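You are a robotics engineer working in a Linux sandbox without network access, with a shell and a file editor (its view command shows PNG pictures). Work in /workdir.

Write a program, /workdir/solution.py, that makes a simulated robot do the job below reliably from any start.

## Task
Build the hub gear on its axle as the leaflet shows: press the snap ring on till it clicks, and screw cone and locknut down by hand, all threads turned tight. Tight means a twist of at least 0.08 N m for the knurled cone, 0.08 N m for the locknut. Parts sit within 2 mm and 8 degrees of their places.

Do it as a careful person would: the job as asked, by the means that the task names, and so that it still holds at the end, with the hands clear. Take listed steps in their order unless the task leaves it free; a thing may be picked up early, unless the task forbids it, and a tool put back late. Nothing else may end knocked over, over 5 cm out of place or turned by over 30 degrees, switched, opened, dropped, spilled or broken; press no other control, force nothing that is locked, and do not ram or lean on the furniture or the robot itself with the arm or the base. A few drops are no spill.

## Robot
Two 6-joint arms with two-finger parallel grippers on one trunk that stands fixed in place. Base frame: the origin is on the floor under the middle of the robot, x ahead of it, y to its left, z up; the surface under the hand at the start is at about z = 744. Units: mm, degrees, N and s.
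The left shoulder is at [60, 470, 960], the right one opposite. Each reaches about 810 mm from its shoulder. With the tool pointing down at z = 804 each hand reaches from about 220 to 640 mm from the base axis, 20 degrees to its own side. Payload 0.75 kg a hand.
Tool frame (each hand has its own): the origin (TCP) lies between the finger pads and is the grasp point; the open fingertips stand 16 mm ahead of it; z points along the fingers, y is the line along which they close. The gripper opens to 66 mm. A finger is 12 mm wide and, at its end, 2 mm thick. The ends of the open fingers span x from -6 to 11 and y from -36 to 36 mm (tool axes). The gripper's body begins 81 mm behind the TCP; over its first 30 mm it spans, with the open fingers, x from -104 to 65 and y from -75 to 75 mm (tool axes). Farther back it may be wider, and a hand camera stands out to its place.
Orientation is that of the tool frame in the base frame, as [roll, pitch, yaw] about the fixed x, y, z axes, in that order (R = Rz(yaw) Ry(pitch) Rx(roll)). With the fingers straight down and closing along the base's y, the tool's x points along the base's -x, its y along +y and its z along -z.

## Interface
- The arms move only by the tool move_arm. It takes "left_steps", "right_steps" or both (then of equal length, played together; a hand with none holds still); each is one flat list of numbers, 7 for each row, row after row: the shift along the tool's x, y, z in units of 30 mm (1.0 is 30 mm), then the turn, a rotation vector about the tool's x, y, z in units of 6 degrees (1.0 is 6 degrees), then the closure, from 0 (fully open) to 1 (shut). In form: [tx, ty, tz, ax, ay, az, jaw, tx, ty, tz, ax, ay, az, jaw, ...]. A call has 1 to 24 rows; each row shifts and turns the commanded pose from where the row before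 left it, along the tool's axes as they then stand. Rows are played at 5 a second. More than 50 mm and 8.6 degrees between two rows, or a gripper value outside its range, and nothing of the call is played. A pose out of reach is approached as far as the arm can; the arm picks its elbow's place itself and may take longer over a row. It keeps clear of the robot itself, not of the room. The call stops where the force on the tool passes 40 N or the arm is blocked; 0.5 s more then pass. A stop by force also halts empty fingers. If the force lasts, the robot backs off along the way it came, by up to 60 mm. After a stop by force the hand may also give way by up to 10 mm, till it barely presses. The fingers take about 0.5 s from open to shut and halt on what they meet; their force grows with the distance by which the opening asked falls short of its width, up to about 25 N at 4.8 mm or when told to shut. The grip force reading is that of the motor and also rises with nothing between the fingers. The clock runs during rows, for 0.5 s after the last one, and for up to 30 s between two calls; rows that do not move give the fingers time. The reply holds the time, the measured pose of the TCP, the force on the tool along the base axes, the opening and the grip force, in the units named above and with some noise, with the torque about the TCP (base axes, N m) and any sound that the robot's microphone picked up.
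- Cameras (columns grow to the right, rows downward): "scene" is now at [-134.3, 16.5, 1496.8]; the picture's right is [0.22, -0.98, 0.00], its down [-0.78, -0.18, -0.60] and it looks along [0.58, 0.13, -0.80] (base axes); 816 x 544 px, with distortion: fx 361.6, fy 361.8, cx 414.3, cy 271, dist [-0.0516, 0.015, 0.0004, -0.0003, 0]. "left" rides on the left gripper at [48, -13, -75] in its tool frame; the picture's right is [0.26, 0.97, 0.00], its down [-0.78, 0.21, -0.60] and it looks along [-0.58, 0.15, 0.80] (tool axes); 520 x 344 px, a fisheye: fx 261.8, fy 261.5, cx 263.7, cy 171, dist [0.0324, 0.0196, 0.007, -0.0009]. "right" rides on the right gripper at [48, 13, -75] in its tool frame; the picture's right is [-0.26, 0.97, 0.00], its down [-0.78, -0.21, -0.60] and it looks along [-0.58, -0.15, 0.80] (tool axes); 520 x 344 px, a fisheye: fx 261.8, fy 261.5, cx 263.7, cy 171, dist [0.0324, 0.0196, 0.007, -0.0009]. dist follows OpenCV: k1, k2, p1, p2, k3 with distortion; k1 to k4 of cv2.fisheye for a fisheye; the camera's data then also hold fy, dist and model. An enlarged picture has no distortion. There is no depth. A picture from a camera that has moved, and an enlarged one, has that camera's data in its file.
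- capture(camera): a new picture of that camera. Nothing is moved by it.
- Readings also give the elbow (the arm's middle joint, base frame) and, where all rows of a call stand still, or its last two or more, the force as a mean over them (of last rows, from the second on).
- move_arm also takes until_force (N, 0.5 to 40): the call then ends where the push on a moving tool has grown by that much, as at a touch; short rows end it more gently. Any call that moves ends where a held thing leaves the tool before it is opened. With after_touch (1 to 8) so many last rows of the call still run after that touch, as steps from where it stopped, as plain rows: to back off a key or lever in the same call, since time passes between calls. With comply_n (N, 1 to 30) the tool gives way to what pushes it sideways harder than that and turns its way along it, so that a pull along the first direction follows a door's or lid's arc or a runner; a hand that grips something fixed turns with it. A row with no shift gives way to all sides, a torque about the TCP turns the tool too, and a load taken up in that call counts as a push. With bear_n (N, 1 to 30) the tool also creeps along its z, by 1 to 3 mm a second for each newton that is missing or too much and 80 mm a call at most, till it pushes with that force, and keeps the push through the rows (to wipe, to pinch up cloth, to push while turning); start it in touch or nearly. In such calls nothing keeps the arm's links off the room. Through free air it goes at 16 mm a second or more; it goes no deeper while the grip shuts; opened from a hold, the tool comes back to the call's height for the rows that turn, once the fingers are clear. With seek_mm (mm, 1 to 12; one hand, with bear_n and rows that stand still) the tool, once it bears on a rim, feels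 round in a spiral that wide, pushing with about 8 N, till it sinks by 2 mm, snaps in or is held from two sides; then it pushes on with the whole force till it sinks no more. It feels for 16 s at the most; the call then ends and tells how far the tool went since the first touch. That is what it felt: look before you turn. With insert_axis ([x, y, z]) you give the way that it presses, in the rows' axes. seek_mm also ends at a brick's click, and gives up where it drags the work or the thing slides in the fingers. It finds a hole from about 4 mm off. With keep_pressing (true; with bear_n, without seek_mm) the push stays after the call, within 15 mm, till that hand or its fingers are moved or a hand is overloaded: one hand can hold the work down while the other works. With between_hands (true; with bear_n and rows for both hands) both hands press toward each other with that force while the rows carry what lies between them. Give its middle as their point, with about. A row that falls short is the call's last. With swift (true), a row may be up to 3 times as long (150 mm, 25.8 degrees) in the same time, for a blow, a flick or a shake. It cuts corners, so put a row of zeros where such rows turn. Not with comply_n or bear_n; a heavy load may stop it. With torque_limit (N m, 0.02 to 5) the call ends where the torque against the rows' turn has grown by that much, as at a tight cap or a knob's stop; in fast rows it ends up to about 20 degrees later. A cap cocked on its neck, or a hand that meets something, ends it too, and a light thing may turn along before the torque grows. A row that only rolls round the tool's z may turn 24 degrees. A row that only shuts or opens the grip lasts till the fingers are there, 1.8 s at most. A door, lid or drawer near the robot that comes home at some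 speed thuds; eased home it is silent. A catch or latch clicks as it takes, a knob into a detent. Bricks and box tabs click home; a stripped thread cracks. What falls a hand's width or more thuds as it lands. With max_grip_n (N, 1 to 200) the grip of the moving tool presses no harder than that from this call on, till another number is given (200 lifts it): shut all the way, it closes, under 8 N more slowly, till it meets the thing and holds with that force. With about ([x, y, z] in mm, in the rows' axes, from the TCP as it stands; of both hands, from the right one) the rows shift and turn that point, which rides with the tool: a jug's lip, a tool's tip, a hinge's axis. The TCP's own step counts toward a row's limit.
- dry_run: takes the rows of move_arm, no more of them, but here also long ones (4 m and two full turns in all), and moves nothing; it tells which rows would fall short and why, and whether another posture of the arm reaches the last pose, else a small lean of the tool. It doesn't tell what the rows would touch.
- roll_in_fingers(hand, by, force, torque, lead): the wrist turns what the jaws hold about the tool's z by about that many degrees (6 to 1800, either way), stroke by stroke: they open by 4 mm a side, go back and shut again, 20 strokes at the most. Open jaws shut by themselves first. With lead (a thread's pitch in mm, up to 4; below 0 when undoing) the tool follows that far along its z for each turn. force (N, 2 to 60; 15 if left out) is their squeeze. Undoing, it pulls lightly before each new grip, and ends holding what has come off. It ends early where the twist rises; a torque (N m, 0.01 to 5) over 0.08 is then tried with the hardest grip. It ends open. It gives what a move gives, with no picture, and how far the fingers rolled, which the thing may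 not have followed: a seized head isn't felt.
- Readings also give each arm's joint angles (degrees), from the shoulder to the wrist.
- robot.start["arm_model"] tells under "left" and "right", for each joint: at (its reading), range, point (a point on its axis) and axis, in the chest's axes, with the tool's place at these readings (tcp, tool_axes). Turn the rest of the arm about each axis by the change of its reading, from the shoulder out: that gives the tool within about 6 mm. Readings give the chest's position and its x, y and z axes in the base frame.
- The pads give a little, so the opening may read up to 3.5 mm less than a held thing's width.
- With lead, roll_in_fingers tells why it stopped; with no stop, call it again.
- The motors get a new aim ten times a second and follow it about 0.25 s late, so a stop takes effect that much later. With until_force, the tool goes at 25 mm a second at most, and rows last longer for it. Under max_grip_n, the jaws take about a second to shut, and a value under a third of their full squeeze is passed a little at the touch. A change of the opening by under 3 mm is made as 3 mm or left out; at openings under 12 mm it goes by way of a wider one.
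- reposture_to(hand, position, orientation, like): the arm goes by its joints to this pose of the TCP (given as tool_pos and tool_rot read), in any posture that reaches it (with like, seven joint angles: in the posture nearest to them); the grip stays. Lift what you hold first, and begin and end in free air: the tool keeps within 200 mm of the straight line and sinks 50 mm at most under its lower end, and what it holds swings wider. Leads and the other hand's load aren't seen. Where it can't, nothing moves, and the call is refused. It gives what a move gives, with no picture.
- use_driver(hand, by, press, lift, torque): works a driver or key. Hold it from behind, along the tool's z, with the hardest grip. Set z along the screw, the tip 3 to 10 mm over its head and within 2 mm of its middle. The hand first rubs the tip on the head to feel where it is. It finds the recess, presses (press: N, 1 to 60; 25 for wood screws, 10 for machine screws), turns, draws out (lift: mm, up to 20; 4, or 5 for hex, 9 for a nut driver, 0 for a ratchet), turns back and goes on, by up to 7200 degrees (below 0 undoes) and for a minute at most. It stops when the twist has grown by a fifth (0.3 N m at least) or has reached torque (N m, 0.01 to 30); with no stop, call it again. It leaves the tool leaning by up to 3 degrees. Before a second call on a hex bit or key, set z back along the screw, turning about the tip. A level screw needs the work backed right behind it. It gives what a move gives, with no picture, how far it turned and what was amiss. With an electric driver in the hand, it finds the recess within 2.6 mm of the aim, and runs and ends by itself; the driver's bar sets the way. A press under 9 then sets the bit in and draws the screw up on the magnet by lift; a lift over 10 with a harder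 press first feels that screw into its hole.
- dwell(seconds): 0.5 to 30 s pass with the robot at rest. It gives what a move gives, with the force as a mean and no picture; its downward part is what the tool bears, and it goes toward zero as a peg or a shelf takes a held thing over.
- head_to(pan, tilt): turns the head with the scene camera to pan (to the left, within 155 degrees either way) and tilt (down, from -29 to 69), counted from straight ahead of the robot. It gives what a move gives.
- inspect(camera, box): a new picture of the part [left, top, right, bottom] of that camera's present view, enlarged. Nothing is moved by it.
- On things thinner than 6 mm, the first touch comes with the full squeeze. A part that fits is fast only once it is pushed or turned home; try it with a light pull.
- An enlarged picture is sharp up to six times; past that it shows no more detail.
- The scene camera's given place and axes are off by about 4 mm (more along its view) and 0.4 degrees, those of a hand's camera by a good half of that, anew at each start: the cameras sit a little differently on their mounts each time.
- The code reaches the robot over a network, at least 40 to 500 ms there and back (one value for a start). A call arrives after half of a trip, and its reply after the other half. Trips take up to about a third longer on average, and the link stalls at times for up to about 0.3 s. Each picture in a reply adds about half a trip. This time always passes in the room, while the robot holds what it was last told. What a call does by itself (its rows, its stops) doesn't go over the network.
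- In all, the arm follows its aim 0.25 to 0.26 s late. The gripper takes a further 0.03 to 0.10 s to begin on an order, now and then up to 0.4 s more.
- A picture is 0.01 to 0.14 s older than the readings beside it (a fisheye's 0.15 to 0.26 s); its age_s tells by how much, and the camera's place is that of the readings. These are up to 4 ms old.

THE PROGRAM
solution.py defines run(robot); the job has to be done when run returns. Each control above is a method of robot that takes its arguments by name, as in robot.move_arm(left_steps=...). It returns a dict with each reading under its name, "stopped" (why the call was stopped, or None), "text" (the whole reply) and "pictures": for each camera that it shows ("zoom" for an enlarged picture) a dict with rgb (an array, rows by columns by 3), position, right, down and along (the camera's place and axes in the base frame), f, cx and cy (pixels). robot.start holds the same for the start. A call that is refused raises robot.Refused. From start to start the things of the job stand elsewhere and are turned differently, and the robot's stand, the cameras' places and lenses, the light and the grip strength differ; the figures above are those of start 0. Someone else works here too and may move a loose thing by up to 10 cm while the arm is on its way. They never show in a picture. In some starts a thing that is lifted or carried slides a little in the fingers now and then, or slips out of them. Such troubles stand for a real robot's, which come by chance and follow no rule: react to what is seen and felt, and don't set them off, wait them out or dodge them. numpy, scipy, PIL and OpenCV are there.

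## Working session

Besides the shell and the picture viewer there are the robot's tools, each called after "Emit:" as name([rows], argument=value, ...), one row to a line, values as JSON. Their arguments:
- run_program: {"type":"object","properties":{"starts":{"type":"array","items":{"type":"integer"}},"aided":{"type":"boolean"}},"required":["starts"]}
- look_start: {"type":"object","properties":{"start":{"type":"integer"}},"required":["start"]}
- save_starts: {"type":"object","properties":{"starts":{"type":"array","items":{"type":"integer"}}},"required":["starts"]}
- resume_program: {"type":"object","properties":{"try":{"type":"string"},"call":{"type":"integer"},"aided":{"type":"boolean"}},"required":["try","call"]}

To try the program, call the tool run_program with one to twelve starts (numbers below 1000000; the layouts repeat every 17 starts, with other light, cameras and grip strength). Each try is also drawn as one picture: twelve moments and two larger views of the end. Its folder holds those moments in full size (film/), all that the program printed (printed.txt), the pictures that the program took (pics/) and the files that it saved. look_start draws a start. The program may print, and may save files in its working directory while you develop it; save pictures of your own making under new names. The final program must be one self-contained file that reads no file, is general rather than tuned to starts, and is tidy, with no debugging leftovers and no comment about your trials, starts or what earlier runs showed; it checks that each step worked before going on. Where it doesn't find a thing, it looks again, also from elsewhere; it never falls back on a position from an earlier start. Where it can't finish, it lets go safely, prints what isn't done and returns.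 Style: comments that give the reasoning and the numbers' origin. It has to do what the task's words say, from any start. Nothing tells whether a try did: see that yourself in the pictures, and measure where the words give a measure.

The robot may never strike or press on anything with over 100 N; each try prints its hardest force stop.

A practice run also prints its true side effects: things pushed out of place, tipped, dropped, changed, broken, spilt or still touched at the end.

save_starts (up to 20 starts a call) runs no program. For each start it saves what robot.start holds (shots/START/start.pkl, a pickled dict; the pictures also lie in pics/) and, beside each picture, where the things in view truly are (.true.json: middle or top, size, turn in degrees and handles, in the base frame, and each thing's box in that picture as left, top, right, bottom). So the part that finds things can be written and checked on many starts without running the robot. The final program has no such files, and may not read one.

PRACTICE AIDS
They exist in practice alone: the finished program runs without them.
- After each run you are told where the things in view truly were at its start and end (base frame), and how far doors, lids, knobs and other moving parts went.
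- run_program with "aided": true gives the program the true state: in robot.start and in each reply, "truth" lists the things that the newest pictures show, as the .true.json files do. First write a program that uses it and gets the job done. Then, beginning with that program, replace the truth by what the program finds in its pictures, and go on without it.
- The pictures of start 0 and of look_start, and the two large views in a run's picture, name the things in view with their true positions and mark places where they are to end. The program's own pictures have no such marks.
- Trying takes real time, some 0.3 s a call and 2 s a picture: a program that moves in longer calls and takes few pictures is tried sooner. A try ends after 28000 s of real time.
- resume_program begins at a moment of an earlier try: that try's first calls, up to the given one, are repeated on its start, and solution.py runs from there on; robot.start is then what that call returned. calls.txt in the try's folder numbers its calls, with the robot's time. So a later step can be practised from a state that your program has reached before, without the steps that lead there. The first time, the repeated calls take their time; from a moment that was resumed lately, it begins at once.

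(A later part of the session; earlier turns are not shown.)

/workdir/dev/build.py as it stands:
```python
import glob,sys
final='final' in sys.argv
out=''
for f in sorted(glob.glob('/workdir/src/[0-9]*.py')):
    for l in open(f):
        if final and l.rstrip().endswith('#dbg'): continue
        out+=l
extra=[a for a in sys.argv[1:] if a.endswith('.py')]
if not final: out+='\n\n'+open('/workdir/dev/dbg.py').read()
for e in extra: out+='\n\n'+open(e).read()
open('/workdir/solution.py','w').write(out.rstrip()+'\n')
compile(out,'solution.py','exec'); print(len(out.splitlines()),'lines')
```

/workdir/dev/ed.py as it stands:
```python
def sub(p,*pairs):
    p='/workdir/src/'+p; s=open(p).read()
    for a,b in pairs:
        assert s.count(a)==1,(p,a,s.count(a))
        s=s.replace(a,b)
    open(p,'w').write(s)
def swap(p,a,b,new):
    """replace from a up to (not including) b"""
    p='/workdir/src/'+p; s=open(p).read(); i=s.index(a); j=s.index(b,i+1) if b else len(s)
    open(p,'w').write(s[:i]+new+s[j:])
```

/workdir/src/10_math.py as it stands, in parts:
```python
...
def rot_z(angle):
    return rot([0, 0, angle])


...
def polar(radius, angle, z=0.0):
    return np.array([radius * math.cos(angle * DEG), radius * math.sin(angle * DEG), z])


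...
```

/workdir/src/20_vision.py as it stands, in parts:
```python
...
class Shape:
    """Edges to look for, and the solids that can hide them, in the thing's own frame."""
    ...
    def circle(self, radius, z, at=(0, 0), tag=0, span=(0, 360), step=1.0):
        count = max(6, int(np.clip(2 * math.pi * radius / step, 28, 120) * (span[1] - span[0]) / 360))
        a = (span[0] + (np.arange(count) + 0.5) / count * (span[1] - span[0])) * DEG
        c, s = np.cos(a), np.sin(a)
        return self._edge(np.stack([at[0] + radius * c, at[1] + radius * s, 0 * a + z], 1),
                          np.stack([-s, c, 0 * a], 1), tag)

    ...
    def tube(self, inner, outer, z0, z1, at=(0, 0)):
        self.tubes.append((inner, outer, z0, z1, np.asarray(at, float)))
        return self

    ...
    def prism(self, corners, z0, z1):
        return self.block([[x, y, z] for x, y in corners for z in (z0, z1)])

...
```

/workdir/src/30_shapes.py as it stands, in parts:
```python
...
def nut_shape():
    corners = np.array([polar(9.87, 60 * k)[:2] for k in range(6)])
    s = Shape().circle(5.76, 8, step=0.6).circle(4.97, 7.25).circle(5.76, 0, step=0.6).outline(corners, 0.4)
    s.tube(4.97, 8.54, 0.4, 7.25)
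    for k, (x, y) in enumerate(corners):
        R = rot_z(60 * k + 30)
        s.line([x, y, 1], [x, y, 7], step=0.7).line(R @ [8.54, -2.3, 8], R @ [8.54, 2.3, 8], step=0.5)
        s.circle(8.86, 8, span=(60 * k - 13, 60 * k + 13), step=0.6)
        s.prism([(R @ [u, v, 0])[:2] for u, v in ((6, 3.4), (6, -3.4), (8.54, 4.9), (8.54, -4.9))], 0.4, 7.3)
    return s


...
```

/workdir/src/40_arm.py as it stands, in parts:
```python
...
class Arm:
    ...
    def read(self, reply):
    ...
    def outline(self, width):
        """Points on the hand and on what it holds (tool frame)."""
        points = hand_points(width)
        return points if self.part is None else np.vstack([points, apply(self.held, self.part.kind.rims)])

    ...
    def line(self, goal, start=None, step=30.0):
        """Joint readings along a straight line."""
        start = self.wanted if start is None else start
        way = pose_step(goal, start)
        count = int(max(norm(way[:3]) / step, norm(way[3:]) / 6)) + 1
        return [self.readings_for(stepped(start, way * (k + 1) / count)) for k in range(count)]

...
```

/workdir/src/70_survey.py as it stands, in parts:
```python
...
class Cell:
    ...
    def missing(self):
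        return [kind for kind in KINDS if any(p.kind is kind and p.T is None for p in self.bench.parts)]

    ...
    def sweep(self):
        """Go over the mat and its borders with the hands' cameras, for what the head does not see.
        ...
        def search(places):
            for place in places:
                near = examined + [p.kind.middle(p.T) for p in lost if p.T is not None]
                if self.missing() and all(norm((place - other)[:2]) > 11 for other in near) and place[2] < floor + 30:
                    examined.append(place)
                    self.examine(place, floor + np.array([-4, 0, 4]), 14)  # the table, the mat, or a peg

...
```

```bash
cd /workdir; cp -r src src_bak_069; python3 - <<'E'
exec(open('/workdir/dev/ed.py').read())
sub('30_shapes.py',('''    corners = np.array([polar(9.87, 60 * k)[:2] for k in range(6)])
    s = Shape().circle(5.76, 8, step=0.6).circle(4.97, 7.25).circle(5.76, 0, step=0.6).outline(corners, 0.4)
    s.tube(4.97, 8.54, 0.4, 7.25)
    for k, (x, y) in enumerate(corners):
        R = rot_z(60 * k + 30)
        s.line([x, y, 1], [x, y, 7], step=0.7).line(R @ [8.54, -2.3, 8], R @ [8.54, 2.3, 8], step=0.5)
        s.circle(8.86, 8, span=(60 * k - 13, 60 * k + 13), step=0.6)
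        s.prism([(R @ [u, v, 0])[:2] for u, v in ((6, 3.4), (6, -3.4), (8.54, 4.9), (8.54, -4.9))], 0.4, 7.3)
    return s
''','''    s = Shape().circle(5.76, 8, step=0.6).circle(4.97, 7.25).circle(5.76, 0, step=0.6).tube(4.97, 8.54, 0.4, 7.25)
    for a in range(30, 360, 60):
        R = rot_z(a)
        s.line(R @ [8.54, 4.93, 0.9], R @ [8.54, 4.93, 7.1], step=0.7)
        s.prism([(R @ [u, v, 0])[:2] for u, v in ((6, 3.4), (6, -3.4), (8.54, 4.9), (8.54, -4.9))], 0.9, 7.1)
        for face, corner in ((8, 7.1), (0, 0.9)):
            s.circle(8.86, face, span=(a + 17, a + 43), step=0.6)
            s.line(R @ [8.54, -2.3, face], R @ [8.54, 2.3, face], step=0.5)
            for side in (-1, 1):
                s.line(R @ [8.54, side * 2.3, face], R @ [8.54, side * 4.93, corner], step=0.9)
    return s.tube(5.9, 8.5, 0, 8)
'''))
E
cat src/85_fastening.py src/90_job.py
```

```text
# ---------------------------------------------------------------------------------------------
# Turning, pressing and screwing parts that sit on the axle.
# ---------------------------------------------------------------------------------------------

PITCH = 1.0
# The twist is read from the wrist's motor, whose friction adds up to 0.1 N m; 0.08 are asked for.
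TIGHT = 0.19


class Fastener(Fitter):
    def stroke(self, plan, angle, push=0.0):
        """Swing the gripped part about its axis and let go. With a push it is on a thread, and goes
        in steps. Tells whether it came tight: the twist has to last over three further small steps,
        which add 0.1 N m, or to be twice as high."""
        arm, start, axis = plan.arm, plan.arm.tool, plan.part.T[:3, 3]
        done, strained = 0.0, 0
        twists = []  #dbg
        while 0 < strained < 4 or not strained and done < abs(angle) - 1:
            step = 5 if strained else min(abs(angle) - done, 15 if push else 360)
            angles = np.sign(angle) * np.linspace(done, done + step, math.ceil(step / 7.6) + 1)[1:]
            feed = bool(push) * PITCH / 360 * UP
            path = [arm.readings_for(shifted(turned(start, a * UP, axis), a * feed)) for a in angles]
            if np.isnan(path).any():
                break
            arm.send([arm.lead(arm.bearing_down(q, PADS, push)) for q in path], rest=0 if push else 1)
            done, strained = done + step, (strained + 1 + (arm.twist > 2 * TIGHT)) * (push and arm.twist > TIGHT)
            twists.append(arm.twist)  #dbg
        print('    twists', *np.round(twists, 2), 'w', arm.width, arm.heard, (apply(arm.tool, PADS) - apply(start, PADS)))  #dbg
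        turn = wrap(yaw_of(arm.tool @ arm.held) - yaw_of(plan.part.T))
        self.bench.move(plan.part, plan.part.T @ pose(rotation=rot_z(turn)))
        self.let_go(arm, plan.grip.width)
        return strained >= 4

    def plan_stroke(self, part, angle, lift=0):
        """The grip for the longest easy stroke, up to an angle, on a part that sits on the axle."""
        kind = part.kind
        firm = [g for g, grip in enumerate(kind.grips) if not grip.makeshift]
        costs = worst = self.bench.grip_costs(self.arms, part, part.T, RUN_UP, (lift,), gap=4, care=0.5)[0][:, firm]
        rolls = np.array([joints(arm.side, part.T @ grip_poses(kind)[firm])[..., 5] for arm in self.arms])
        step, best = math.copysign(360 / len(firm), angle), None
        for k in range(1, math.ceil(angle / step - 0.01) + 1):
            worst = np.maximum(worst, np.roll(costs, -k * int(np.sign(angle)), 1))
            # The wrist stays well off its stop at half a turn, which would feel like a tight thread.
            worst = np.where(np.abs(rolls - k * step) < 152, worst, np.inf)
            a, g, t = np.unravel_index(worst.argmin(), worst.shape)
            if best and worst[a, g, t] > costs.min() + 1.5:
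                break
            swing = step * min(k, angle / step)
            best = Plan(worst[a, g, t], self.arms[a], part, kind.grips[firm[g]], TILTS[t], turn=swing)
        if best.cost == np.inf:
            raise Trouble(f"no hand can reach the {kind.name}")
        print(f'  stroke {kind.name} {best.arm.side} by {best.turn:.0f} tilt {best.tilt} cost {best.cost:.1f}')  #dbg
        return best

    def due_yaw(self, part):
        """The nearest yaw at which a built part stands as the leaflet draws it."""
        return yaw_of(part.T) - wrap(yaw_of(part.T) - yaw_of(self.seat_pose(part.seat)), part.kind.turn)

    def turn(self, part, yaw):
        """Turn a part that sits on the axle to a yaw."""
        for _ in range(6):
            if abs(wrap(yaw - yaw_of(part.T))) < 3.5:
                return
            plan = self.plan_stroke(part, wrap(yaw - yaw_of(part.T)))
            self.hover(plan)
            self.see_built(plan.arm, part)
            self.grasp(plan)
            self.stroke(plan, plan.turn)
            self.see_built(plan.arm, part)

    def see_on_axle(self, arm, part, low, twist=9):
        """Measure a part that is expected up to 6 mm over a pose. If it is not seen from another
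        side either, it has come off and must be searched for."""
        seen = self.see_over(arm, part, low, 6, twist)
        if seen is None:
            other = self.visit(low[:3, 3], 140, [arm.camera[:3, 3]]) or arm
            if self.see_over(other, part, low, 6, twist) is None:
                part.T = part.seat = None
            raise Trouble(f"the {part.kind.name} is not seen on the axle")
        return seen

    def clicked(self):
        return any(sound in arm.heard for arm in self.arms for sound in ("snap", "click"))

    def turn_over(self, part):
        """Take a part that is upside down off the axle and set it on its edge on the mat. A threaded
        part stays standing so, and its other face counts as the top from then on. The snap ring is let
        go 10 degrees past upright, so that it falls on its other face; it has to be searched for then."""
        kind, part.seat = part.kind, None
        leaning = kind.falls[0] if kind in THREADS else rot([100, 0, 0])
        for _ in range(4):
            costs = self.bench.grip_costs(self.arms, part, part.T)[0]
            edges = self.stopovers(part, [self.arms[costs.min((1, 2)).argmin()]], leaning=leaning)
            if not edges:
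                break
            edge = min(edges, key=lambda seat: (self.match(part, costs, seat).cost, seat.costs.min()))
            plan = self.pick(self.choose([part], [edge]))
            if plan is not None:
                self.put(plan)
                if plan.seat is edge:
                    break
                self.see_loose(plan.arm, part)
        part.T = kind.reversed(part.T) if kind in THREADS else None

    def press_home(self, ring):
        """Push the snap ring down with both fingertips till it clicks; that takes about 21 N. It looks
        the same from both sides but catches only one way up, so one that stays silent is turned over."""
        plan = self.plan_stroke(ring, 6, lift=4)
        arm, T = plan.arm, self.seat_pose(ring.seat)
        for _ in range(3):
            if self.clicked():
                return
            self.hover(plan)
            seen = self.see_on_axle(arm, ring, shifted(T, -2 * UP))
            # The lower corners of the fingertips go on the wire's crest, clear of the driver's wall.
            corners, R = PADS + [np.clip(plan.tilt / 2, -5, 5), 0, 0], plan.tool[:3, :3]
            goal = pose(seen[:3, 3] + (SNAP_RING.height + 0.2) * UP - R @ corners, R)
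            arm.opening = 37
            arm.approach(goal, corners, self.way_in(arm, goal, arm.opening))
            touch = arm.q
            for force in range(4, 33, 4):
                arm.send([arm.lead(arm.bearing_down(touch, corners, force))], rest=2)
                print('    press', force, apply(arm.tool, corners) - apply(goal, corners), arm.reply[arm.side + '_ft_force'], arm.heard)  #dbg
                if self.clicked():
                    break
            arm.go([arm.q])
            arm.rise(30)
        if not self.clicked():
            self.turn_over(ring)
            raise Trouble("the snap ring does not click")

    def see_on_thread(self, arm, part):
        """Measure how far down a threaded part is. Returns how far it has still to go."""
        home = self.bench.axle[2, 3] + THREADS[part.kind]
        low = pose([*self.bench.axle[:2, 3], max(home - 1, part.T[2, 3] - 3)], part.T[:3, :3])
        seen = self.see_on_axle(arm, part, low, 30)
        part.T = pose(seen[:3, 3], rot_z(yaw_of(seen)))
        return seen[2, 3] - home

    def screw_down(self, part):
        """Run a threaded part down clockwise, stroke by stroke, till it is tight at its height. That
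        is measured to about 0.5 mm; if it seems higher, the part has to be tight for a second grip too.
        One that is down and still spins has slid past the thread, as it does when it is upside down."""
        kind, turns, idle, tight = part.kind, 0.0, 0.0, False
        while turns < 16:
            plan = self.plan_stroke(part, -300)
            self.hover(plan)
            left = self.see_on_thread(plan.arm, part)
            if idle > 3.5:
                return self.turn_over(part)
            self.grasp(plan)
            before, tight = tight, self.stroke(plan, plan.turn, push=2.0)
            turns, idle = turns - plan.turn / 360, idle - plan.turn / 360 * (left < 1.2 and not tight)
            print(f'    left {left:.1f} turns {turns:.1f} tight {tight}')  #dbg
            if tight and self.see_on_thread(plan.arm, part) < (1.8 if before else 0.7):
                return
        raise Trouble(f"the {kind.name} does not come tight")


# ---------------------------------------------------------------------------------------------
# The job, in the leaflet's order.
# ---------------------------------------------------------------------------------------------

class Job(Fastener):
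    @property
    def faults(self):
        """What can go wrong. A ValueError comes of reckoning with a pose that no arm reaches."""
        return Trouble, self.robot.Refused, ValueError

    def top(self, kind):
        return [p for p in self.bench.parts if p.kind is kind and p.built][-1]

    def on_axle(self, height, mouth=AXLE_TOP, drop=2.0):
        """A seat around the axle, turned as the leaflet draws it."""
        return [Seat(None, pose([0, 0, height], rot_z(-90)), mouth - height, drop)]

    def on(self, kind, point, mouth, drop, yaws=(0,)):
        """Seats at a point of a built part, repeated at these angles about its axis."""
        return [Seat(self.top(kind), pose(rotation=rot_z(yaw)) @ pose(point), mouth, drop) for yaw in yaws]

    def steps(self):
        """Each kind of part with its seats; heights were measured on the kit."""
        yield CAGE, self.on_axle(29, 53, 4)
        yield CARRIER, self.on_axle(35, SUN_TOP)
        yield PIN, self.on(CARRIER, [0, PIN_CIRCLE, 3], 7, 3, (0, 120, 240))
        yield PLANET, self.on(CARRIER, [0, PIN_CIRCLE, 10], 13, 4, (0, 120, 240))
        yield GEAR_RING, self.on_axle(45)
        yield PAWL_KIND, self.on(GEAR_RING, [0, POCKET_RADIUS, 17], 5, 1, (0, 180))
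        yield CLUTCH, self.on_axle(62)
        yield BALL_RING, self.on(GEAR_RING, [0, 0, 17], 13, 2)
        yield CAGE, self.on(BALL_RING, [0, 0, 16], 5, 3)
        yield DRIVER, self.on_axle(76)
        yield DUST_RING, self.on(DRIVER, [0, 0, 12], 10, 2)
        yield SPROCKET, self.on(DRIVER, [0, 0, 15], 7, 2)
        # The last three come to rest short of their places: on the catch, and on the thread's start.
        yield SNAP_RING, self.on(DRIVER, [0, 0, 20], 2.2, 1.5)
        yield CONE, self.on_axle(104)
        yield NUT, self.on_axle(113, drop=0)

    def ease(self, part, seat):
        """The hand can hardly reach over the axle into the carrier's far hole, so the carrier is
        turned by a third, which leaves it standing as before."""
        host, start = seat.host, seat.host.T
        yaws, costs = [self.due_yaw(host) + third for third in (-120, 120)], []
        for yaw in yaws:
            self.bench.move(host, pose(start[:3, 3], rot_z(yaw)))
            costs.append(self.rate_seat(part, seat))
        self.bench.move(host, start)
        self.turn(host, yaws[np.argmin(costs)])
        self.rate_seat(part, seat)

    def fill(self, kind, seats):
        """Get one more part into one of these free seats, or a step nearer to it."""
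        parts = [p for p in self.bench.known() if p.kind is kind and not p.built]
        if not parts:
            raise Trouble(f"no {kind.name} is to be seen")
        for part, seat in product(parts, seats):
            if self.sits(kind, part.T, self.seat_pose(seat)):
                part.seat = seat
                return
        costs = [self.rate_seat(parts[0], seat) for seat in seats]
        if kind in (PIN, PLANET) and min(costs) > 5:
            self.ease(parts[0], seats[np.argmin(costs)])
        plan = self.pick(self.choose(parts, seats))
        if plan is not None:
            self.put(plan)

    def lay_down(self, arm):
        """Put what the hand holds on a free place of the mat, as level as the hand can hold it there."""
        part = arm.part
        turn = unlikeness(grip_poses(part.kind), inverse(arm.held))
        costs = np.array([np.where((other is arm) & (turn < 0.5), 60 * turn, np.inf) for other in self.arms])
        plans = [self.match(part, costs, seat) for seat in self.stopovers(part, [arm], bool(part.kind.falls))]
        plans = sorted((plan for plan in plans if plan.cost < np.inf), key=lambda plan: plan.cost)
        if not plans:
            raise Trouble(f"there is no place to lay the {part.kind.name} down")
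        self.put(plans[0])

    def caught(self, arm):
        """Whether a hand is fast on the axle: its part has jammed there, or has slipped out so that
        the fingers have shut on the axle itself."""
        pads = apply(inverse(self.bench.axle) @ arm.tool, PADS)
        narrow = arm.width < min(grip.width for grip in arm.part.kind.grips) - 4
        return norm(pads[:2]) < 12 and pads[2] < AXLE_TOP and (narrow or "force" in arm.stop)

    def free_hands(self):
        for arm in self.arms:
            arm.send([], rest=2)
            if arm.part is not None and self.caught(arm):
                arm.part = None
            if arm.part is not None and arm.width > 3:
                self.lay_down(arm)
            if arm.part is None and arm.opening == 0:
                self.let_go(arm, arm.width)
            arm.part = None
            self.travel(arm, self.raised(arm, arm.wanted))
            arm.jump(self.raised(arm, arm.wanted, CRUISE + 20))
            self.park(arm)

    def finish(self, part):
        """What is left to do when the last part of a step is in its seat."""
        if part.kind in (PLANET, PAWL_KIND):
            self.turn(part.seat.host, self.due_yaw(part.seat.host))
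        elif part.kind is SNAP_RING:
            self.press_home(part)
            # The hub turns as a whole, and may have been turned a little by all that was pressed on it.
            driver, sprocket = part.seat.host, self.top(SPROCKET)
            self.turn(sprocket, yaw_of(sprocket.T) + self.due_yaw(driver) - yaw_of(driver.T))
        elif part.kind in THREADS:
            self.screw_down(part)

    def build(self, kind, seats):
        """One step of the leaflet. After any trouble, the hands are freed and the bench is looked over."""
        troubles = 0  # in a row
        for arm in self.arms:
            arm.heard = ""
        for _ in range(14 + 6 * len(seats)):
            try:
                if troubles:
                    self.free_hands()
                    self.survey()
                free = [seat for seat in seats if all(p.seat is not seat for p in self.bench.parts)]
                if free:
                    self.fill(kind, free)
                else:
                    part = self.top(kind)
                    self.finish(part)
                    if part.built:  # or else it has been taken off again, to be turned over
                        return
                troubles = 0
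                checkpoint(self.robot, self, f'{sum(p.built for p in self.bench.parts):02d}_{self.robot.n}')  #dbg
            except self.faults as trouble:
                print(f"Trouble: {trouble}.")
                checkpoint(self.robot, self, f't_{self.robot.n}')  #dbg
                troubles += 1
                if troubles == 8:
                    break
                if time.time() - BEGAN > 5400: print('Not done: out of real time'); raise SystemError  #dbg
        raise Trouble(f"the {kind.name} could not be fitted")


def run(robot):
    robot = Counted(robot)  #dbg
    job = Job(robot)
    try:
        job.start()
        checkpoint(robot, job, '00')  #dbg
        for kind, seats in job.steps():
            job.build(kind, seats)
        print("Done: the hub is built, the snap ring has clicked, and cone and locknut are tight.")
    except job.faults as trouble:
        print(f"Not done: {trouble}, so this and all later steps of the leaflet are left.")
    except Exception:  #dbg
        import traceback; print('Not done: crash'); print(traceback.format_exc()); return  #dbg
    try:
        job.free_hands()
    except job.faults as trouble:
        print(f"Not done: the hands are not back at rest, since {trouble}.")
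```

```bash
cd /workdir; cat src/60_bench.py src/70_survey.py
```

```text
# ---------------------------------------------------------------------------------------------
# The bench as it is known, and the choice of grips that keep the hand clear of all that is on it.
# ---------------------------------------------------------------------------------------------

TILTS = np.arange(-178, 180, 6)  # of the hand in the part's frame; the large ones are for toppled parts
MOST_LEAN = 51  # beyond this the hand's camera or its motor would meet the mat, but for a tall part
PLATFORM = (180, 838)  # the front edge (x) and top (z) of the plate that the arms stand on
AXLE_POSTS = [(0, 0, 44, 5), (0, 0, 22.6, 24), (0, 0, 13.1, 25.5), (0, 0, 9.4, SUN_TOP), (0, 0, AXLE_RADIUS, AXLE_TOP)]


@cache
def hand_points(width):
    """Points on the outside of the hand at this opening (tool frame), from its outlines in pictures."""
    points = []
    levels = np.array([(-74, -22, 24, 8, 28), (-48, -26, 34, 6.6, 28), (-30, -18, 24, 4.4, 24), (0, -8, 13.4, 1.5, 10),
                       (16.2, -1.4, 8.7, 0, 1.6)])
    for z in (16.2, 14, 11, 8, 4, 0, -5, -10, -16, -23, -30, -39, -48, -60, -72):
        x0, x1, inner, outer = (np.interp(z, levels[:, 0], levels[:, k]) for k in range(1, 5))
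        for y in (inner, outer):
            points += [(x, side * (width / 2 + y), z)
                       for x in np.linspace(x0, x1, int((x1 - x0) / 6) + 3) for side in (-1, 1)]
    for xs, ys, z in (((-22, 22), (-77, 77), -75), ((37, 70), (-24, 24), -65), ((70, 70), (-24, 24), -90),
                      ((-110, -45), (-25, 25), -90), ((-110, -110), (-25, 25), -130)):
        points += [(x, y, z) for x in np.arange(xs[0], xs[1] + 1, 11) for y in np.arange(ys[0], ys[1] + 1, 9.6)]
    return np.array(points)


def opening_for(width, gap=5.0):
    """Below 12 mm the jaws would go by way of a wider opening anyway."""
    return float(np.clip(width + 2 * gap, 14, OPENING))


def grip_pose(kind, grip, tilt):
    """The tool's pose in the part's frame. A tilted finger is put on with its lower corner, the
    more so on a thin part."""
    R = hand_rotation(grip.bearing, tilt, 0, grip.slope)
    corner = np.clip(tilt / 10, -2.5, 2.5) * (1.4 if kind.height < 4 else abs(tilt) < 30)
    return pose([*grip.point, kind.tip] - R @ (PADS + [corner, 0, -grip.past]), R)


@cache
def grip_poses(kind):
    return np.array([[grip_pose(kind, grip, tilt) for tilt in TILTS] for grip in kind.grips])


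class Part:
    def __init__(self, kind):
        self.kind, self.T, self.seat = kind, None, None  # no pose while it is held or lost

    @property
    def built(self):
        return self.seat is not None


class Bench:
    def __init__(self, axle):
        self.axle = axle
        self.parts = [Part(kind) for kind in KINDS for _ in range(kind.count)]
        self.failures = []  # the tool poses at which a grip has come to nothing

    def known(self, but=None):
        return [p for p in self.parts if p.T is not None and p is not but]

    def family(self, part):
        """A part with all that is built onto it."""
        borne = [other for other in self.known() if other.built and other.seat.host is part]
        return [part] + [p for other in borne for p in self.family(other)]

    def move(self, part, T):
        change = T @ inverse(part.T)
        for member in self.family(part):
            member.T = change @ member.T

    def hiders(self, view, point, radius, but=()):
        """The things that may stand between a camera and what lies within a radius of a point."""
        eye = view.camera[:3, 3]

        def near(middle, size):
            t = np.clip((middle - eye) @ (point - eye) / norm(point - eye) ** 2, 0, 1)
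            return norm(eye + t * (point - eye) - middle) < size + radius

        things = [(p.kind.shape, p.T, 0.3) for p in self.known()
                  if p not in but and near(p.T[:3, 3], p.kind.radius + p.kind.height)]
        return things + [(AXLE, self.axle, 0.3)] * bool(near(apply(self.axle, [0, 0, 50]), 75))

    def posts(self, but=None):
        rows = [(*apply(self.axle, [x, y, 0])[:2], r, self.axle[2, 3] + top) for x, y, r, top in AXLE_POSTS]
        for _, x, y, radius, seat, stub, top in PEGS:
            at = apply(self.axle, [x, y, 0])
            rows += [(*at[:2], radius, at[2] + seat), (*at[:2], stub, at[2] + top)]
        for p in self.known(but):
            slope, rise = math.sin(lean_of(p.T) * DEG), abs(p.T[2, 2])
            for x, y, r, top in p.kind.posts:
                at = apply(p.T, [x, y, top / 2])
                rows.append((*at[:2], r + top / 2 * slope + 1.5 * (not p.built), at[2] + top / 2 * rise + r * slope))
        return np.array(rows)

    def clearance(self, points, but=None):
        """For each set of points, its least distance from anything. Grazing a top does less harm than
        running into a side, and heights are known well, so a mm above a top counts as three."""
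        points = np.asarray(points, np.float32)
        local = (points - self.axle[:3, 3]) @ self.axle[:3, :3]
        x, y, z = np.moveaxis(local, -1, 0)
        least = 2 * z + 1
        least = np.minimum(least, (165 + 0.55 * z - x) / 1.15)  # the leaflets lean back by 30 degrees
        least = np.minimum(least, np.maximum(y - MAT[1][0] + 30, z - 25))  # the other kit, to the right
        least = np.minimum(least, np.maximum(points[..., 0] - PLATFORM[0], points[..., 2] - PLATFORM[1]))
        low, high = points.reshape(-1, 3).min(0) - 10, points.reshape(-1, 3).max(0) + 10
        for px, py, r, top in self.posts(but):
            if low[0] - r < px < high[0] + r and low[1] - r < py < high[1] + r and top > low[2]:
                near = points[..., 2] < top + 5
                x, y, z = points[near].T
                least[near] = np.minimum(least[near], np.maximum(np.hypot(x - px, y - py) - r, 2 * (z - top) + 1))
        return least.min(-1)

    def inside(self, kind, T):
        """Whether a part at T would lie in the room that a known thing takes up."""
        points = apply(T, kind.shape.edges(1e4 * UP)[0])
        return any(shape.holds(apply(inverse(place), points)).mean() > 0.2 or
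                   shape is kind.shape and norm((place - T)[:3, 3]) < 4 for shape, place in
                   [(AXLE, self.axle)] + [(p.kind.shape, p.T) for p in self.known()])

    def over_axle(self, tools):
        """For tool poses, whether the axle would reach into the wrist or the gripper's motor."""
        axle = apply(self.axle, [[0, 0, z] for z in range(60, int(AXLE_TOP) + 9, 8)])
        x, y, z = np.moveaxis((axle - tools[..., None, :3, 3]) @ tools[..., :3, :3], -1, 0)
        return ((z < -90) & (np.abs(y) < 40) & (x < 60) & (x > np.where(z < -140, -55, -118))).any(-1)

    def grip_costs(self, arms, part, T, rise=40.0, lifts=(0, 2.5), gap=5.0, care=1.0):
        """How bad each (arm, grip, tilt) is for a part that stands at T, and by how much the hand
        has to stay higher for it. The hand has to be able to rise straight up from there."""
        kind = part.kind
        tools = shifted(T, max(0, self.axle[2, 3] - kind.lowest(T)) * UP) @ grip_poses(kind)
        lean = np.arccos(np.clip(-tools[..., 2, 2], -1, 1)) / DEG
        risen = tools + pose([0, 0, rise]) - np.eye(4)
        rooms = np.array([np.minimum(arm.room(tools), arm.room(risen)) for arm in arms])
        cost, lift = np.full(tools.shape[:2], np.inf), np.zeros(tools.shape[:2])
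        widths = np.array([grip.width for grip in kind.grips])[:, None]
        # The fingers close about level, or they would wring the part.
        slopes = np.abs(np.arcsin(tools[..., 2, 1]) / DEG) - np.array([abs(grip.slope) for grip in kind.grips])[:, None]
        steep = lean < MOST_LEAN + 10 * (kind in (DRIVER, SNAP_RING) and lean_of(T) > 45)
        for width in np.unique(widths):
            use = (rooms.max(0) > 0) & (widths == width) & steep & (slopes < 25) & ~self.over_axle(tools)
            if not use.any():
                continue
            hand = np.vstack([hand_points(width), hand_points(opening_for(width, gap))[:140]])
            cloud = hand @ np.swapaxes(tools[use][:, :3, :3], 1, 2) + tools[use][:, None, :3, 3]
            for height in lifts:
                clear = self.clearance(cloud + height * UP, part)
                new = np.where(clear > 1, 5 / np.clip(clear, 1, 10) + 0.25 * height, np.inf)
                lift[use] = np.where(new < cost[use], height, lift[use])
                cost[use] = np.minimum(new, cost[use])
        # The axle should not stand between the camera and the part.
        sight, to_axle = (tools @ pose([48, 0, -75]))[..., :2, 3] - T[:2, 3], self.axle[:2, 3] - T[:2, 3]
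        along = np.clip((sight @ to_axle) / (sight ** 2).sum(-1), 0, 0.6)[..., None]
        hidden = (np.linalg.norm(along * sight - to_axle, axis=-1) < 11) & (norm(to_axle) > 11)
        # A stretched arm lands less precisely: to 0.3 mm at an elbow angle of 70, to 1 mm at 35.
        stretch = np.array([np.nan_to_num(75 - joints(arm.side, tools)[..., 2]).clip(0) / 30 for arm in arms])
        cost = cost + 8 / (np.clip(rooms, 0, 30) + 3) + (lean / 31) ** 2 + 8 * np.abs(tools[..., 2, 1])
        # A part may squirt out of a makeshift grip, above all when it has toppled and when the
        # fingertips' edges run along its own.
        risk = (20 if lean_of(T) > 45 else 3) + 12 * (np.abs(np.abs(TILTS) - 90) < 25)
        cost = cost + risk * np.array([grip.makeshift for grip in kind.grips])[:, None]
        for failure in self.failures:
            near = np.linalg.norm((tools - failure)[..., :3, 3], axis=-1) < 12
            cost = cost + 3 * (near & (unlikeness(tools, failure) < 0.1))
        return np.where(rooms > 0, cost + care * (stretch ** 2 + hidden) / 2, np.inf), lift

    def free_spots(self, part):
        """Places on the mat where a part can be laid, each with the room around it."""
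        spots = level_grid(self.axle, *(np.add(span, (1, -1) * np.array(part.kind.radius + 6)) for span in MAT), 0, 7)
        spots, posts = spots.reshape(-1, 3), self.posts(part)
        gaps = (np.linalg.norm(spots[:, None, :2] - posts[:, :2], axis=2) - posts[:, 2]).min(1) - part.kind.radius
        return [(spot, gap) for spot, gap in zip(spots, gaps) if gap > 4]


# ---------------------------------------------------------------------------------------------
# Moving about and keeping track of the parts.
# ---------------------------------------------------------------------------------------------

CRUISE = TABLE + AXLE_TOP + 22  # nothing that the hand has or holds travels lower than this


class Cell:
    """The robot at the bench: it travels, looks, and knows where the parts are."""

    def __init__(self, robot):
        self.robot = robot
        self.arms = [Arm(robot, side) for side in SHOULDERS]
        self.bench = self.scene = self.scene_fix = None
        self.first_views = []  # the head's pictures of the untouched bench, to tell later what has changed
        self.refuted = []  # (kind, place) where a close look found no such part

    def start(self):
        for arm in self.arms:
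            arm.jump(arm.rest_pose)
        calibration = Calibration(self.arms, self.seek_axle())
        for arm in self.arms:
            self.bench = Bench(calibration.axle)
            seen = 0
            for k, T in enumerate(calibration.viewpoints(arm)):
                self.travel(arm, T, rest=4)
                if sum(a is arm for a, _ in calibration.fingers) < 1 + (k > 2):
                    calibration.see_fingers(arm)
                seen += calibration.see_stand(arm)
                calibration.solve()
            if seen < 4:
                raise Trouble(f"the {arm.side} hand's camera does not make out the axle stand")
            print(arm.side, arm.errors, calibration.axle[:3, 3], np.abs(calibration.left).max())  #dbg
            self.park(arm)
        self.bench = Bench(calibration.axle)
        self.stands = [(a.side, q, T) for a, q, T in calibration.stands], [(a.side, T) for a, T in calibration.fingers]  #dbg
        self.align_head()
        self.survey()

    def face(self, point):
        way = point - self.robot.start["pictures"]["scene"]["position"]
        reply = self.robot.head_to(pan=heading(way), tilt=min(69, heading([norm(way[:2]), -way[2]])))
        self.scene = reply["pictures"].get("scene") or self.robot.capture(camera="scene")["pictures"]["scene"]
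        self.scene_fix = np.eye(4)

    def scene_view(self, points):
        box = box_around(self.scene, self.scene_fix @ camera_pose(self.scene), points, 2)
        picture = self.robot.inspect(camera="scene", box=box)["pictures"]["zoom"]
        return View(picture, self.scene_fix @ camera_pose(picture))

    def seek_axle(self):
        """Look over all of the bench that the arms can reach, the middle first."""
        for y in (0, 300, -300):
            self.face(np.array([450, y, TABLE]))
            axle = find_axle(self.scene_view([[450 + a, y + b, TABLE] for a, b in rectangle(260, 310)]))
            if axle is not None:
                self.face(axle[:3, 3])
                return axle
        raise Trouble("the axle stand was not found")

    def raised(self, arm, T, height=CRUISE):
        """The pose over T with all of the hand above a height. Where that is too far off, the hand
        leans outward."""
        points = arm.outline(OPENING)
        out = unit((T[:3, 3] - SHOULDERS[arm.side]) * [1, 1, 0])
        least = min(28, np.nan_to_num(joints(arm.side, T)[2], nan=28) - 0.1)
        for lean in range(0, 60, 2):
            high = turned(T, lean * np.cross(out, UP), apply(T, PADS))
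            high = shifted(high, max(0, height - apply(high, points)[:, 2].min()) * UP)
            if joints(arm.side, high)[2] > least:
                return high
        raise Trouble("a pose is out of reach")

    def ascent(self, arm, T):
        """Joint readings from a pose up to cruising height."""
        lowest = apply(T, arm.outline(OPENING))[:, 2].min()
        heights = np.linspace(lowest, CRUISE, max(int((CRUISE - lowest) / 20), 0) + 2)
        return [arm.readings_for(self.raised(arm, T, height)) for height in heights]

    def travel(self, arm, goal, opening=None, rest=2):
        """Up to cruising height, across by the joints, and straight down."""
        path, down = self.ascent(arm, arm.wanted)[1:], self.ascent(arm, goal)[::-1]
        start, end = path[-1], down[0]
        length = norm(arm.true_pose(start)[:3, 3] - arm.true_pose(end)[:3, 3])
        count = int(max((np.abs(end - start) / [4, 4, 4, 8, 8, 8]).max(), length / 35)) + 1
        across = [arm.readings_for(self.raised(arm, arm.true_pose(start + (end - start) * k / count)))
                  for k in range(count + 1)]
        if opening and self.bench.clearance(apply(arm.wanted, hand_points(opening))) < 7:
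            arm.go(path, rest=0)  # there is no room to open the fingers down here
            path = []
        # The arm cuts corners, so it pauses at both.
        arm.go(path + across + down, opening, rest)
        if arm.astray():
            arm.jump(goal)

    def park(self, arm):
        if norm(arm.tool[:3, 3] - arm.rest_pose[:3, 3]) > 30:
            self.travel(arm, arm.rest_pose, rest=0)

    def take(self, arm):
        """Clear the space for this arm."""
        for other in self.arms:
            if other is not arm:
                self.park(other)

    def forget(self, part, why):
        self.refuted.append((part.kind, part.kind.middle(part.T)))
        part.T = None
        raise Trouble(why)

    def distrust(self, kind, T):
        """A find has to fit the better, the more often one in that place has come to nothing."""
        return 0.1 * sum(k is kind and norm(place - kind.middle(T)) < 8 for k, place in self.refuted)

    def taken(self, kind, T):
        return any(norm((p.kind.middle(p.T) - kind.middle(T))[:2]) < 0.8 * (p.kind.radius + kind.radius)
                   for p in self.bench.known())

    def note(self, found):
        """Give the best of the candidates to the parts whose places are not known. Pins and pawls come
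        last, since a corner of a larger part can look like one."""
        for merit, kind, T in sorted(found, key=lambda f: (f[1] in SLIM, -f[0])):
            lost = [p for p in self.bench.parts if p.kind is kind and p.T is None]
            on_stand = np.abs(apply(inverse(self.bench.axle), kind.middle(T))[:2]).max() < 32
            merit -= self.distrust(kind, T)
            if lost and merit > {PIN: 0.88, PLANET: 0.68}.get(kind, 0.82) and not self.taken(kind, T) and not on_stand:
                lost[0].T = T
                print(f'   found {kind.name} {merit:.2f}', apply(inverse(self.bench.axle), T[:3, 3]), round(yaw_of(T)), round(lean_of(T)))  #dbg

    def missing(self):
        return [kind for kind in KINDS if any(p.kind is kind and p.T is None for p in self.bench.parts)]

    def align_head(self):
        """Correct the head camera's given pose, so that it sees the axle where the hands do."""
        axle = self.bench.axle
        view = self.scene_view(apply(axle, [[x, y, z] for x, y in rectangle(50, 50) for z in (0, 110)]))
        T = slide(view, AXLE, [axle], 25, shrink=1)
        T = refine([(view, ())], AXLE, T, spread(8, 0.3, 0.6, 5), axle, reaches=(3, 2, 2)).T
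        self.scene_fix = axle @ inverse(T)

    def standing(self):
        return [(AXLE, self.bench.axle, 0.5)] + [(p.kind.shape, p.T, 0.5) for p in self.bench.known()]

    def visit(self, point, distance, tried=()):
        """Bring a hand's camera to where it has a clear view of a point, some 45 degrees from the
        places that have been tried. Returns that arm, or None if the point is too far off."""
        best = (np.inf, None, None)
        for arm, tilt, roll, more in product(self.arms, range(-20, 45, 10), range(-135, 136, 45), (0, 40, 80)):
            R = hand_rotation(heading(point - SHOULDERS[arm.side]), tilt, roll)
            T = viewpoint(arm, R, point, distance + more)
            eye = (T @ arm.mount())[:3, 3]
            cost = 1 - unit(eye - point)[2] + more / 100 + abs(roll) / 1000 + 1 / max(arm.room(T), 0.1)
            cost += sum(5 * max(unit(eye - point) @ unit(other - point) - 0.7, 0) for other in tried)
            if arm.room(T) > 2 and cost < best[0] and self.bench.clearance(apply(T, hand_points(OPENING))) > 15:
                cost += 2 * any(shape.hides(apply(inverse(place), [point + 8 * unit(eye - point)]),
                                            apply(inverse(place), eye), 3)[0] for shape, place, _ in self.standing())
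                best = (cost, arm, T) if cost < best[0] and not self.bench.over_axle(T) else best
        if best[1] is not None:
            self.take(best[1])
            self.travel(best[1], best[2], OPENING)
        return best[1]

    def examine(self, point, floors, doubt, looks=2):
        """Look from several sides for a missing part, in any attitude, on these levels around a point."""
        bench, sights, found = self.bench, [], []
        size = doubt + max(math.hypot(kind.radius, kind.height / 2) for kind in self.missing())
        for _ in range(looks):
            arm = self.visit(point, 120 + size / 2, [view.camera[:3, 3] for view, _ in sights])
            view = arm and arm.look(point, size)
            if view is not None:
                sights.append((view, bench.hiders(view, point, size) + [arm.fingers(1)]))
                dump('examine', arm, view, self.missing()[0], pose(point), sights[-1][1], (floors, doubt, [k.name for k in self.missing()]))  #dbg
        for kind in self.missing() if sights else ():
            # What is wide enough to go over the axle can also stay hanging on it.
            hangs = [bench.axle[2, 3] + AXLE_TOP - 8] * (looks > 2 and kind.radius > 9.5)
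            best = locate_fallen(sights, kind, point, [*floors, *hangs], doubt, lambda T: not bench.inside(kind, T))
            found.append((*best, kind))
        print('   examine', point, [(k.name, round(e), round(s, 2), round(lean_of(T)), k.middle(T).round()) for e, s, T, k in found if s])  #dbg
        for view, hiders in sights: show('examine', view, [(k.shape, T, hiders) for e, s, T, k in found if s])  #dbg
        for _, score, T, kind in sorted(found, key=lambda f: -f[0]):
            if score and score - self.distrust(kind, T) > 0.48:
                next(p for p in bench.parts if p.kind is kind and p.T is None).T = T
                return

    def sweep(self):
        """Go over the mat and its borders with the hands' cameras, for what the head does not see.
        Returns the places where something may lie that has toppled, the likeliest first."""
        bench, hints = self.bench, []
        for x, y in product((-160, -20, 110), (0, 140, -140)):
            point = apply(bench.axle, [x, y, 0])
            arm = self.missing() and self.visit(point, 270)
            view = arm and arm.look([point + polar(130, a) for a in range(0, 360, 45)], 1)
            if view:
                hiders = self.standing() + [arm.fingers(2)]
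                found = spot(view, bench.axle, self.missing(), hiders)
                self.note(found)
                if PIN in self.missing():
                    contrast, T = lying_pin([(view, hiders)], point, [point[2]], 140, 1.0)
                    found.append((2 * contrast, PIN, T))
                hints += [(merit, kind.middle(T)) for merit, kind, T in found
                          if merit > 0.55 and not self.taken(kind, T)]
                show('search', view, [(p.kind.shape, p.T) for p in bench.known()])  #dbg
        return [place for _, place in sorted(hints, key=lambda hint: -hint[0])[:8]]

    def survey(self):
        """Find the parts that are missing or have moved: first from the head, then with the hands."""
        bench, floor = self.bench, self.bench.axle[2, 3]
        for arm in self.arms:
            self.park(arm)
        boxes = [(x - 20, y, 122, 142) for x, y in rectangle(85, 105)] + [(-20, 0, 300, 450)]
        views = [self.scene_view(apply(bench.axle, [[x + a, y + b, 5] for a, b in rectangle(*half)]))
                 for x, y, *half in boxes]
        pairs, self.first_views = list(zip(views, self.first_views)), self.first_views or views
        places = []
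        for view, before in pairs[:4]:
            changed = changes(view, before)
            for part in bench.known():
                patch = changed[footprint(view, apply(part.T, part.kind.rims))]
                if not part.built and patch.size > 40 and patch.mean() > 0.25:
                    places.append(part.kind.middle(part.T))
                    part.T = None
        lost = [p for p in bench.parts if p.T is None]
        print('   lost', [p.kind.name for p in lost])  #dbg
        self.note([found for view in views[:4] for found in spot(view, bench.axle, self.missing(), self.standing())])
        # What has moved may have fallen, so the head's guess only tells where to look.
        for part in lost:
            if pairs and part.T is not None:
                places.insert(0, part.kind.middle(part.T))
                part.T = None
        for view, before in pairs: show('change', View(dict(rgb=view.rgb * (0.5 + 0.5 * changes(view, before)[..., None]), f=1, cx=0, cy=0), np.eye(4)))  #dbg
        examined = []

        def search(places):
            for place in places:
                near = examined + [p.kind.middle(p.T) for p in lost if p.T is not None]
                if self.missing() and all(norm((place - other)[:2]) > 11 for other in near) and place[2] < floor + 30:
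                    examined.append(place)
                    self.examine(place, floor + np.array([-4, 0, 4]), 14)  # the table, the mat, or a peg

        search(places)
        # The hub is a likely place, as parts are held over it the longest.
        top = max([floor + 30] + [p.T[2, 3] + p.kind.height for p in bench.known() if p.built])
        if pairs and self.missing():
            self.examine(apply(bench.axle, [0, 0, top - floor]), np.arange(top, top - 22, -2), 32, 3)
        search([place for view, before in pairs for place in strays(view, before, bench)[:4]])
        search(self.sweep())
        print('   missing', [k.name for k in self.missing()])  #dbg
```

```bash
cd /workdir; python3 - <<'E'
exec(open('/workdir/dev/ed.py').read())
sub('70_survey.py',('''        search(self.sweep())
''','''        search(self.sweep())
        if self.missing():
            self.refuted.clear()  # the close look may have been the one that erred
'''))
E
python3 dev/build.py dev/x66.py; python3 -c "import ast;ast.parse(open('solution.py').read())"; tail -20 solution.py
```

```text
2675 lines
        pickle.dump(dict(tag=tag,png=cv2.imencode('.png',view.rgb.astype(np.uint8))[1],side=arm.side,camera=view.camera,f=view.f,centre=view.centre,kind=kind.name,T=T,hiders=[(nm(s),P,g) for s,P,g in hiders],truez=truez,tool=arm.tool,width=arm.width),f)
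BEGAN=time.time()


_build=Job.build
def build(job,kind,seats):
    s=int(os.getcwd().split('start')[-1])
    if kind is SNAP_RING and s%2==0:
        sp=job.top(SPROCKET); job.turn(sp,yaw_of(sp.T)+(12 if s%4 else -12)); print('RESULT hub twisted')
    if kind is (CONE,NUT)[s%3>0]:
        part=[p for p in job.bench.parts if p.kind is kind][0]
        try: job.turn_over(part); print('RESULT flipped',kind.name,round(lean_of(part.T)))
        except Trouble as t:
            print('Trouble: (harness) '+str(t)); job.free_hands(); job.survey()
    _build(job,kind,seats)
Job.build=build
_to=Fastener.turn_over
def turn_over(self,part):
    print('RESULT turn_over',part.kind.name); _to(self,part)
Fastener.turn_over=turn_over
```

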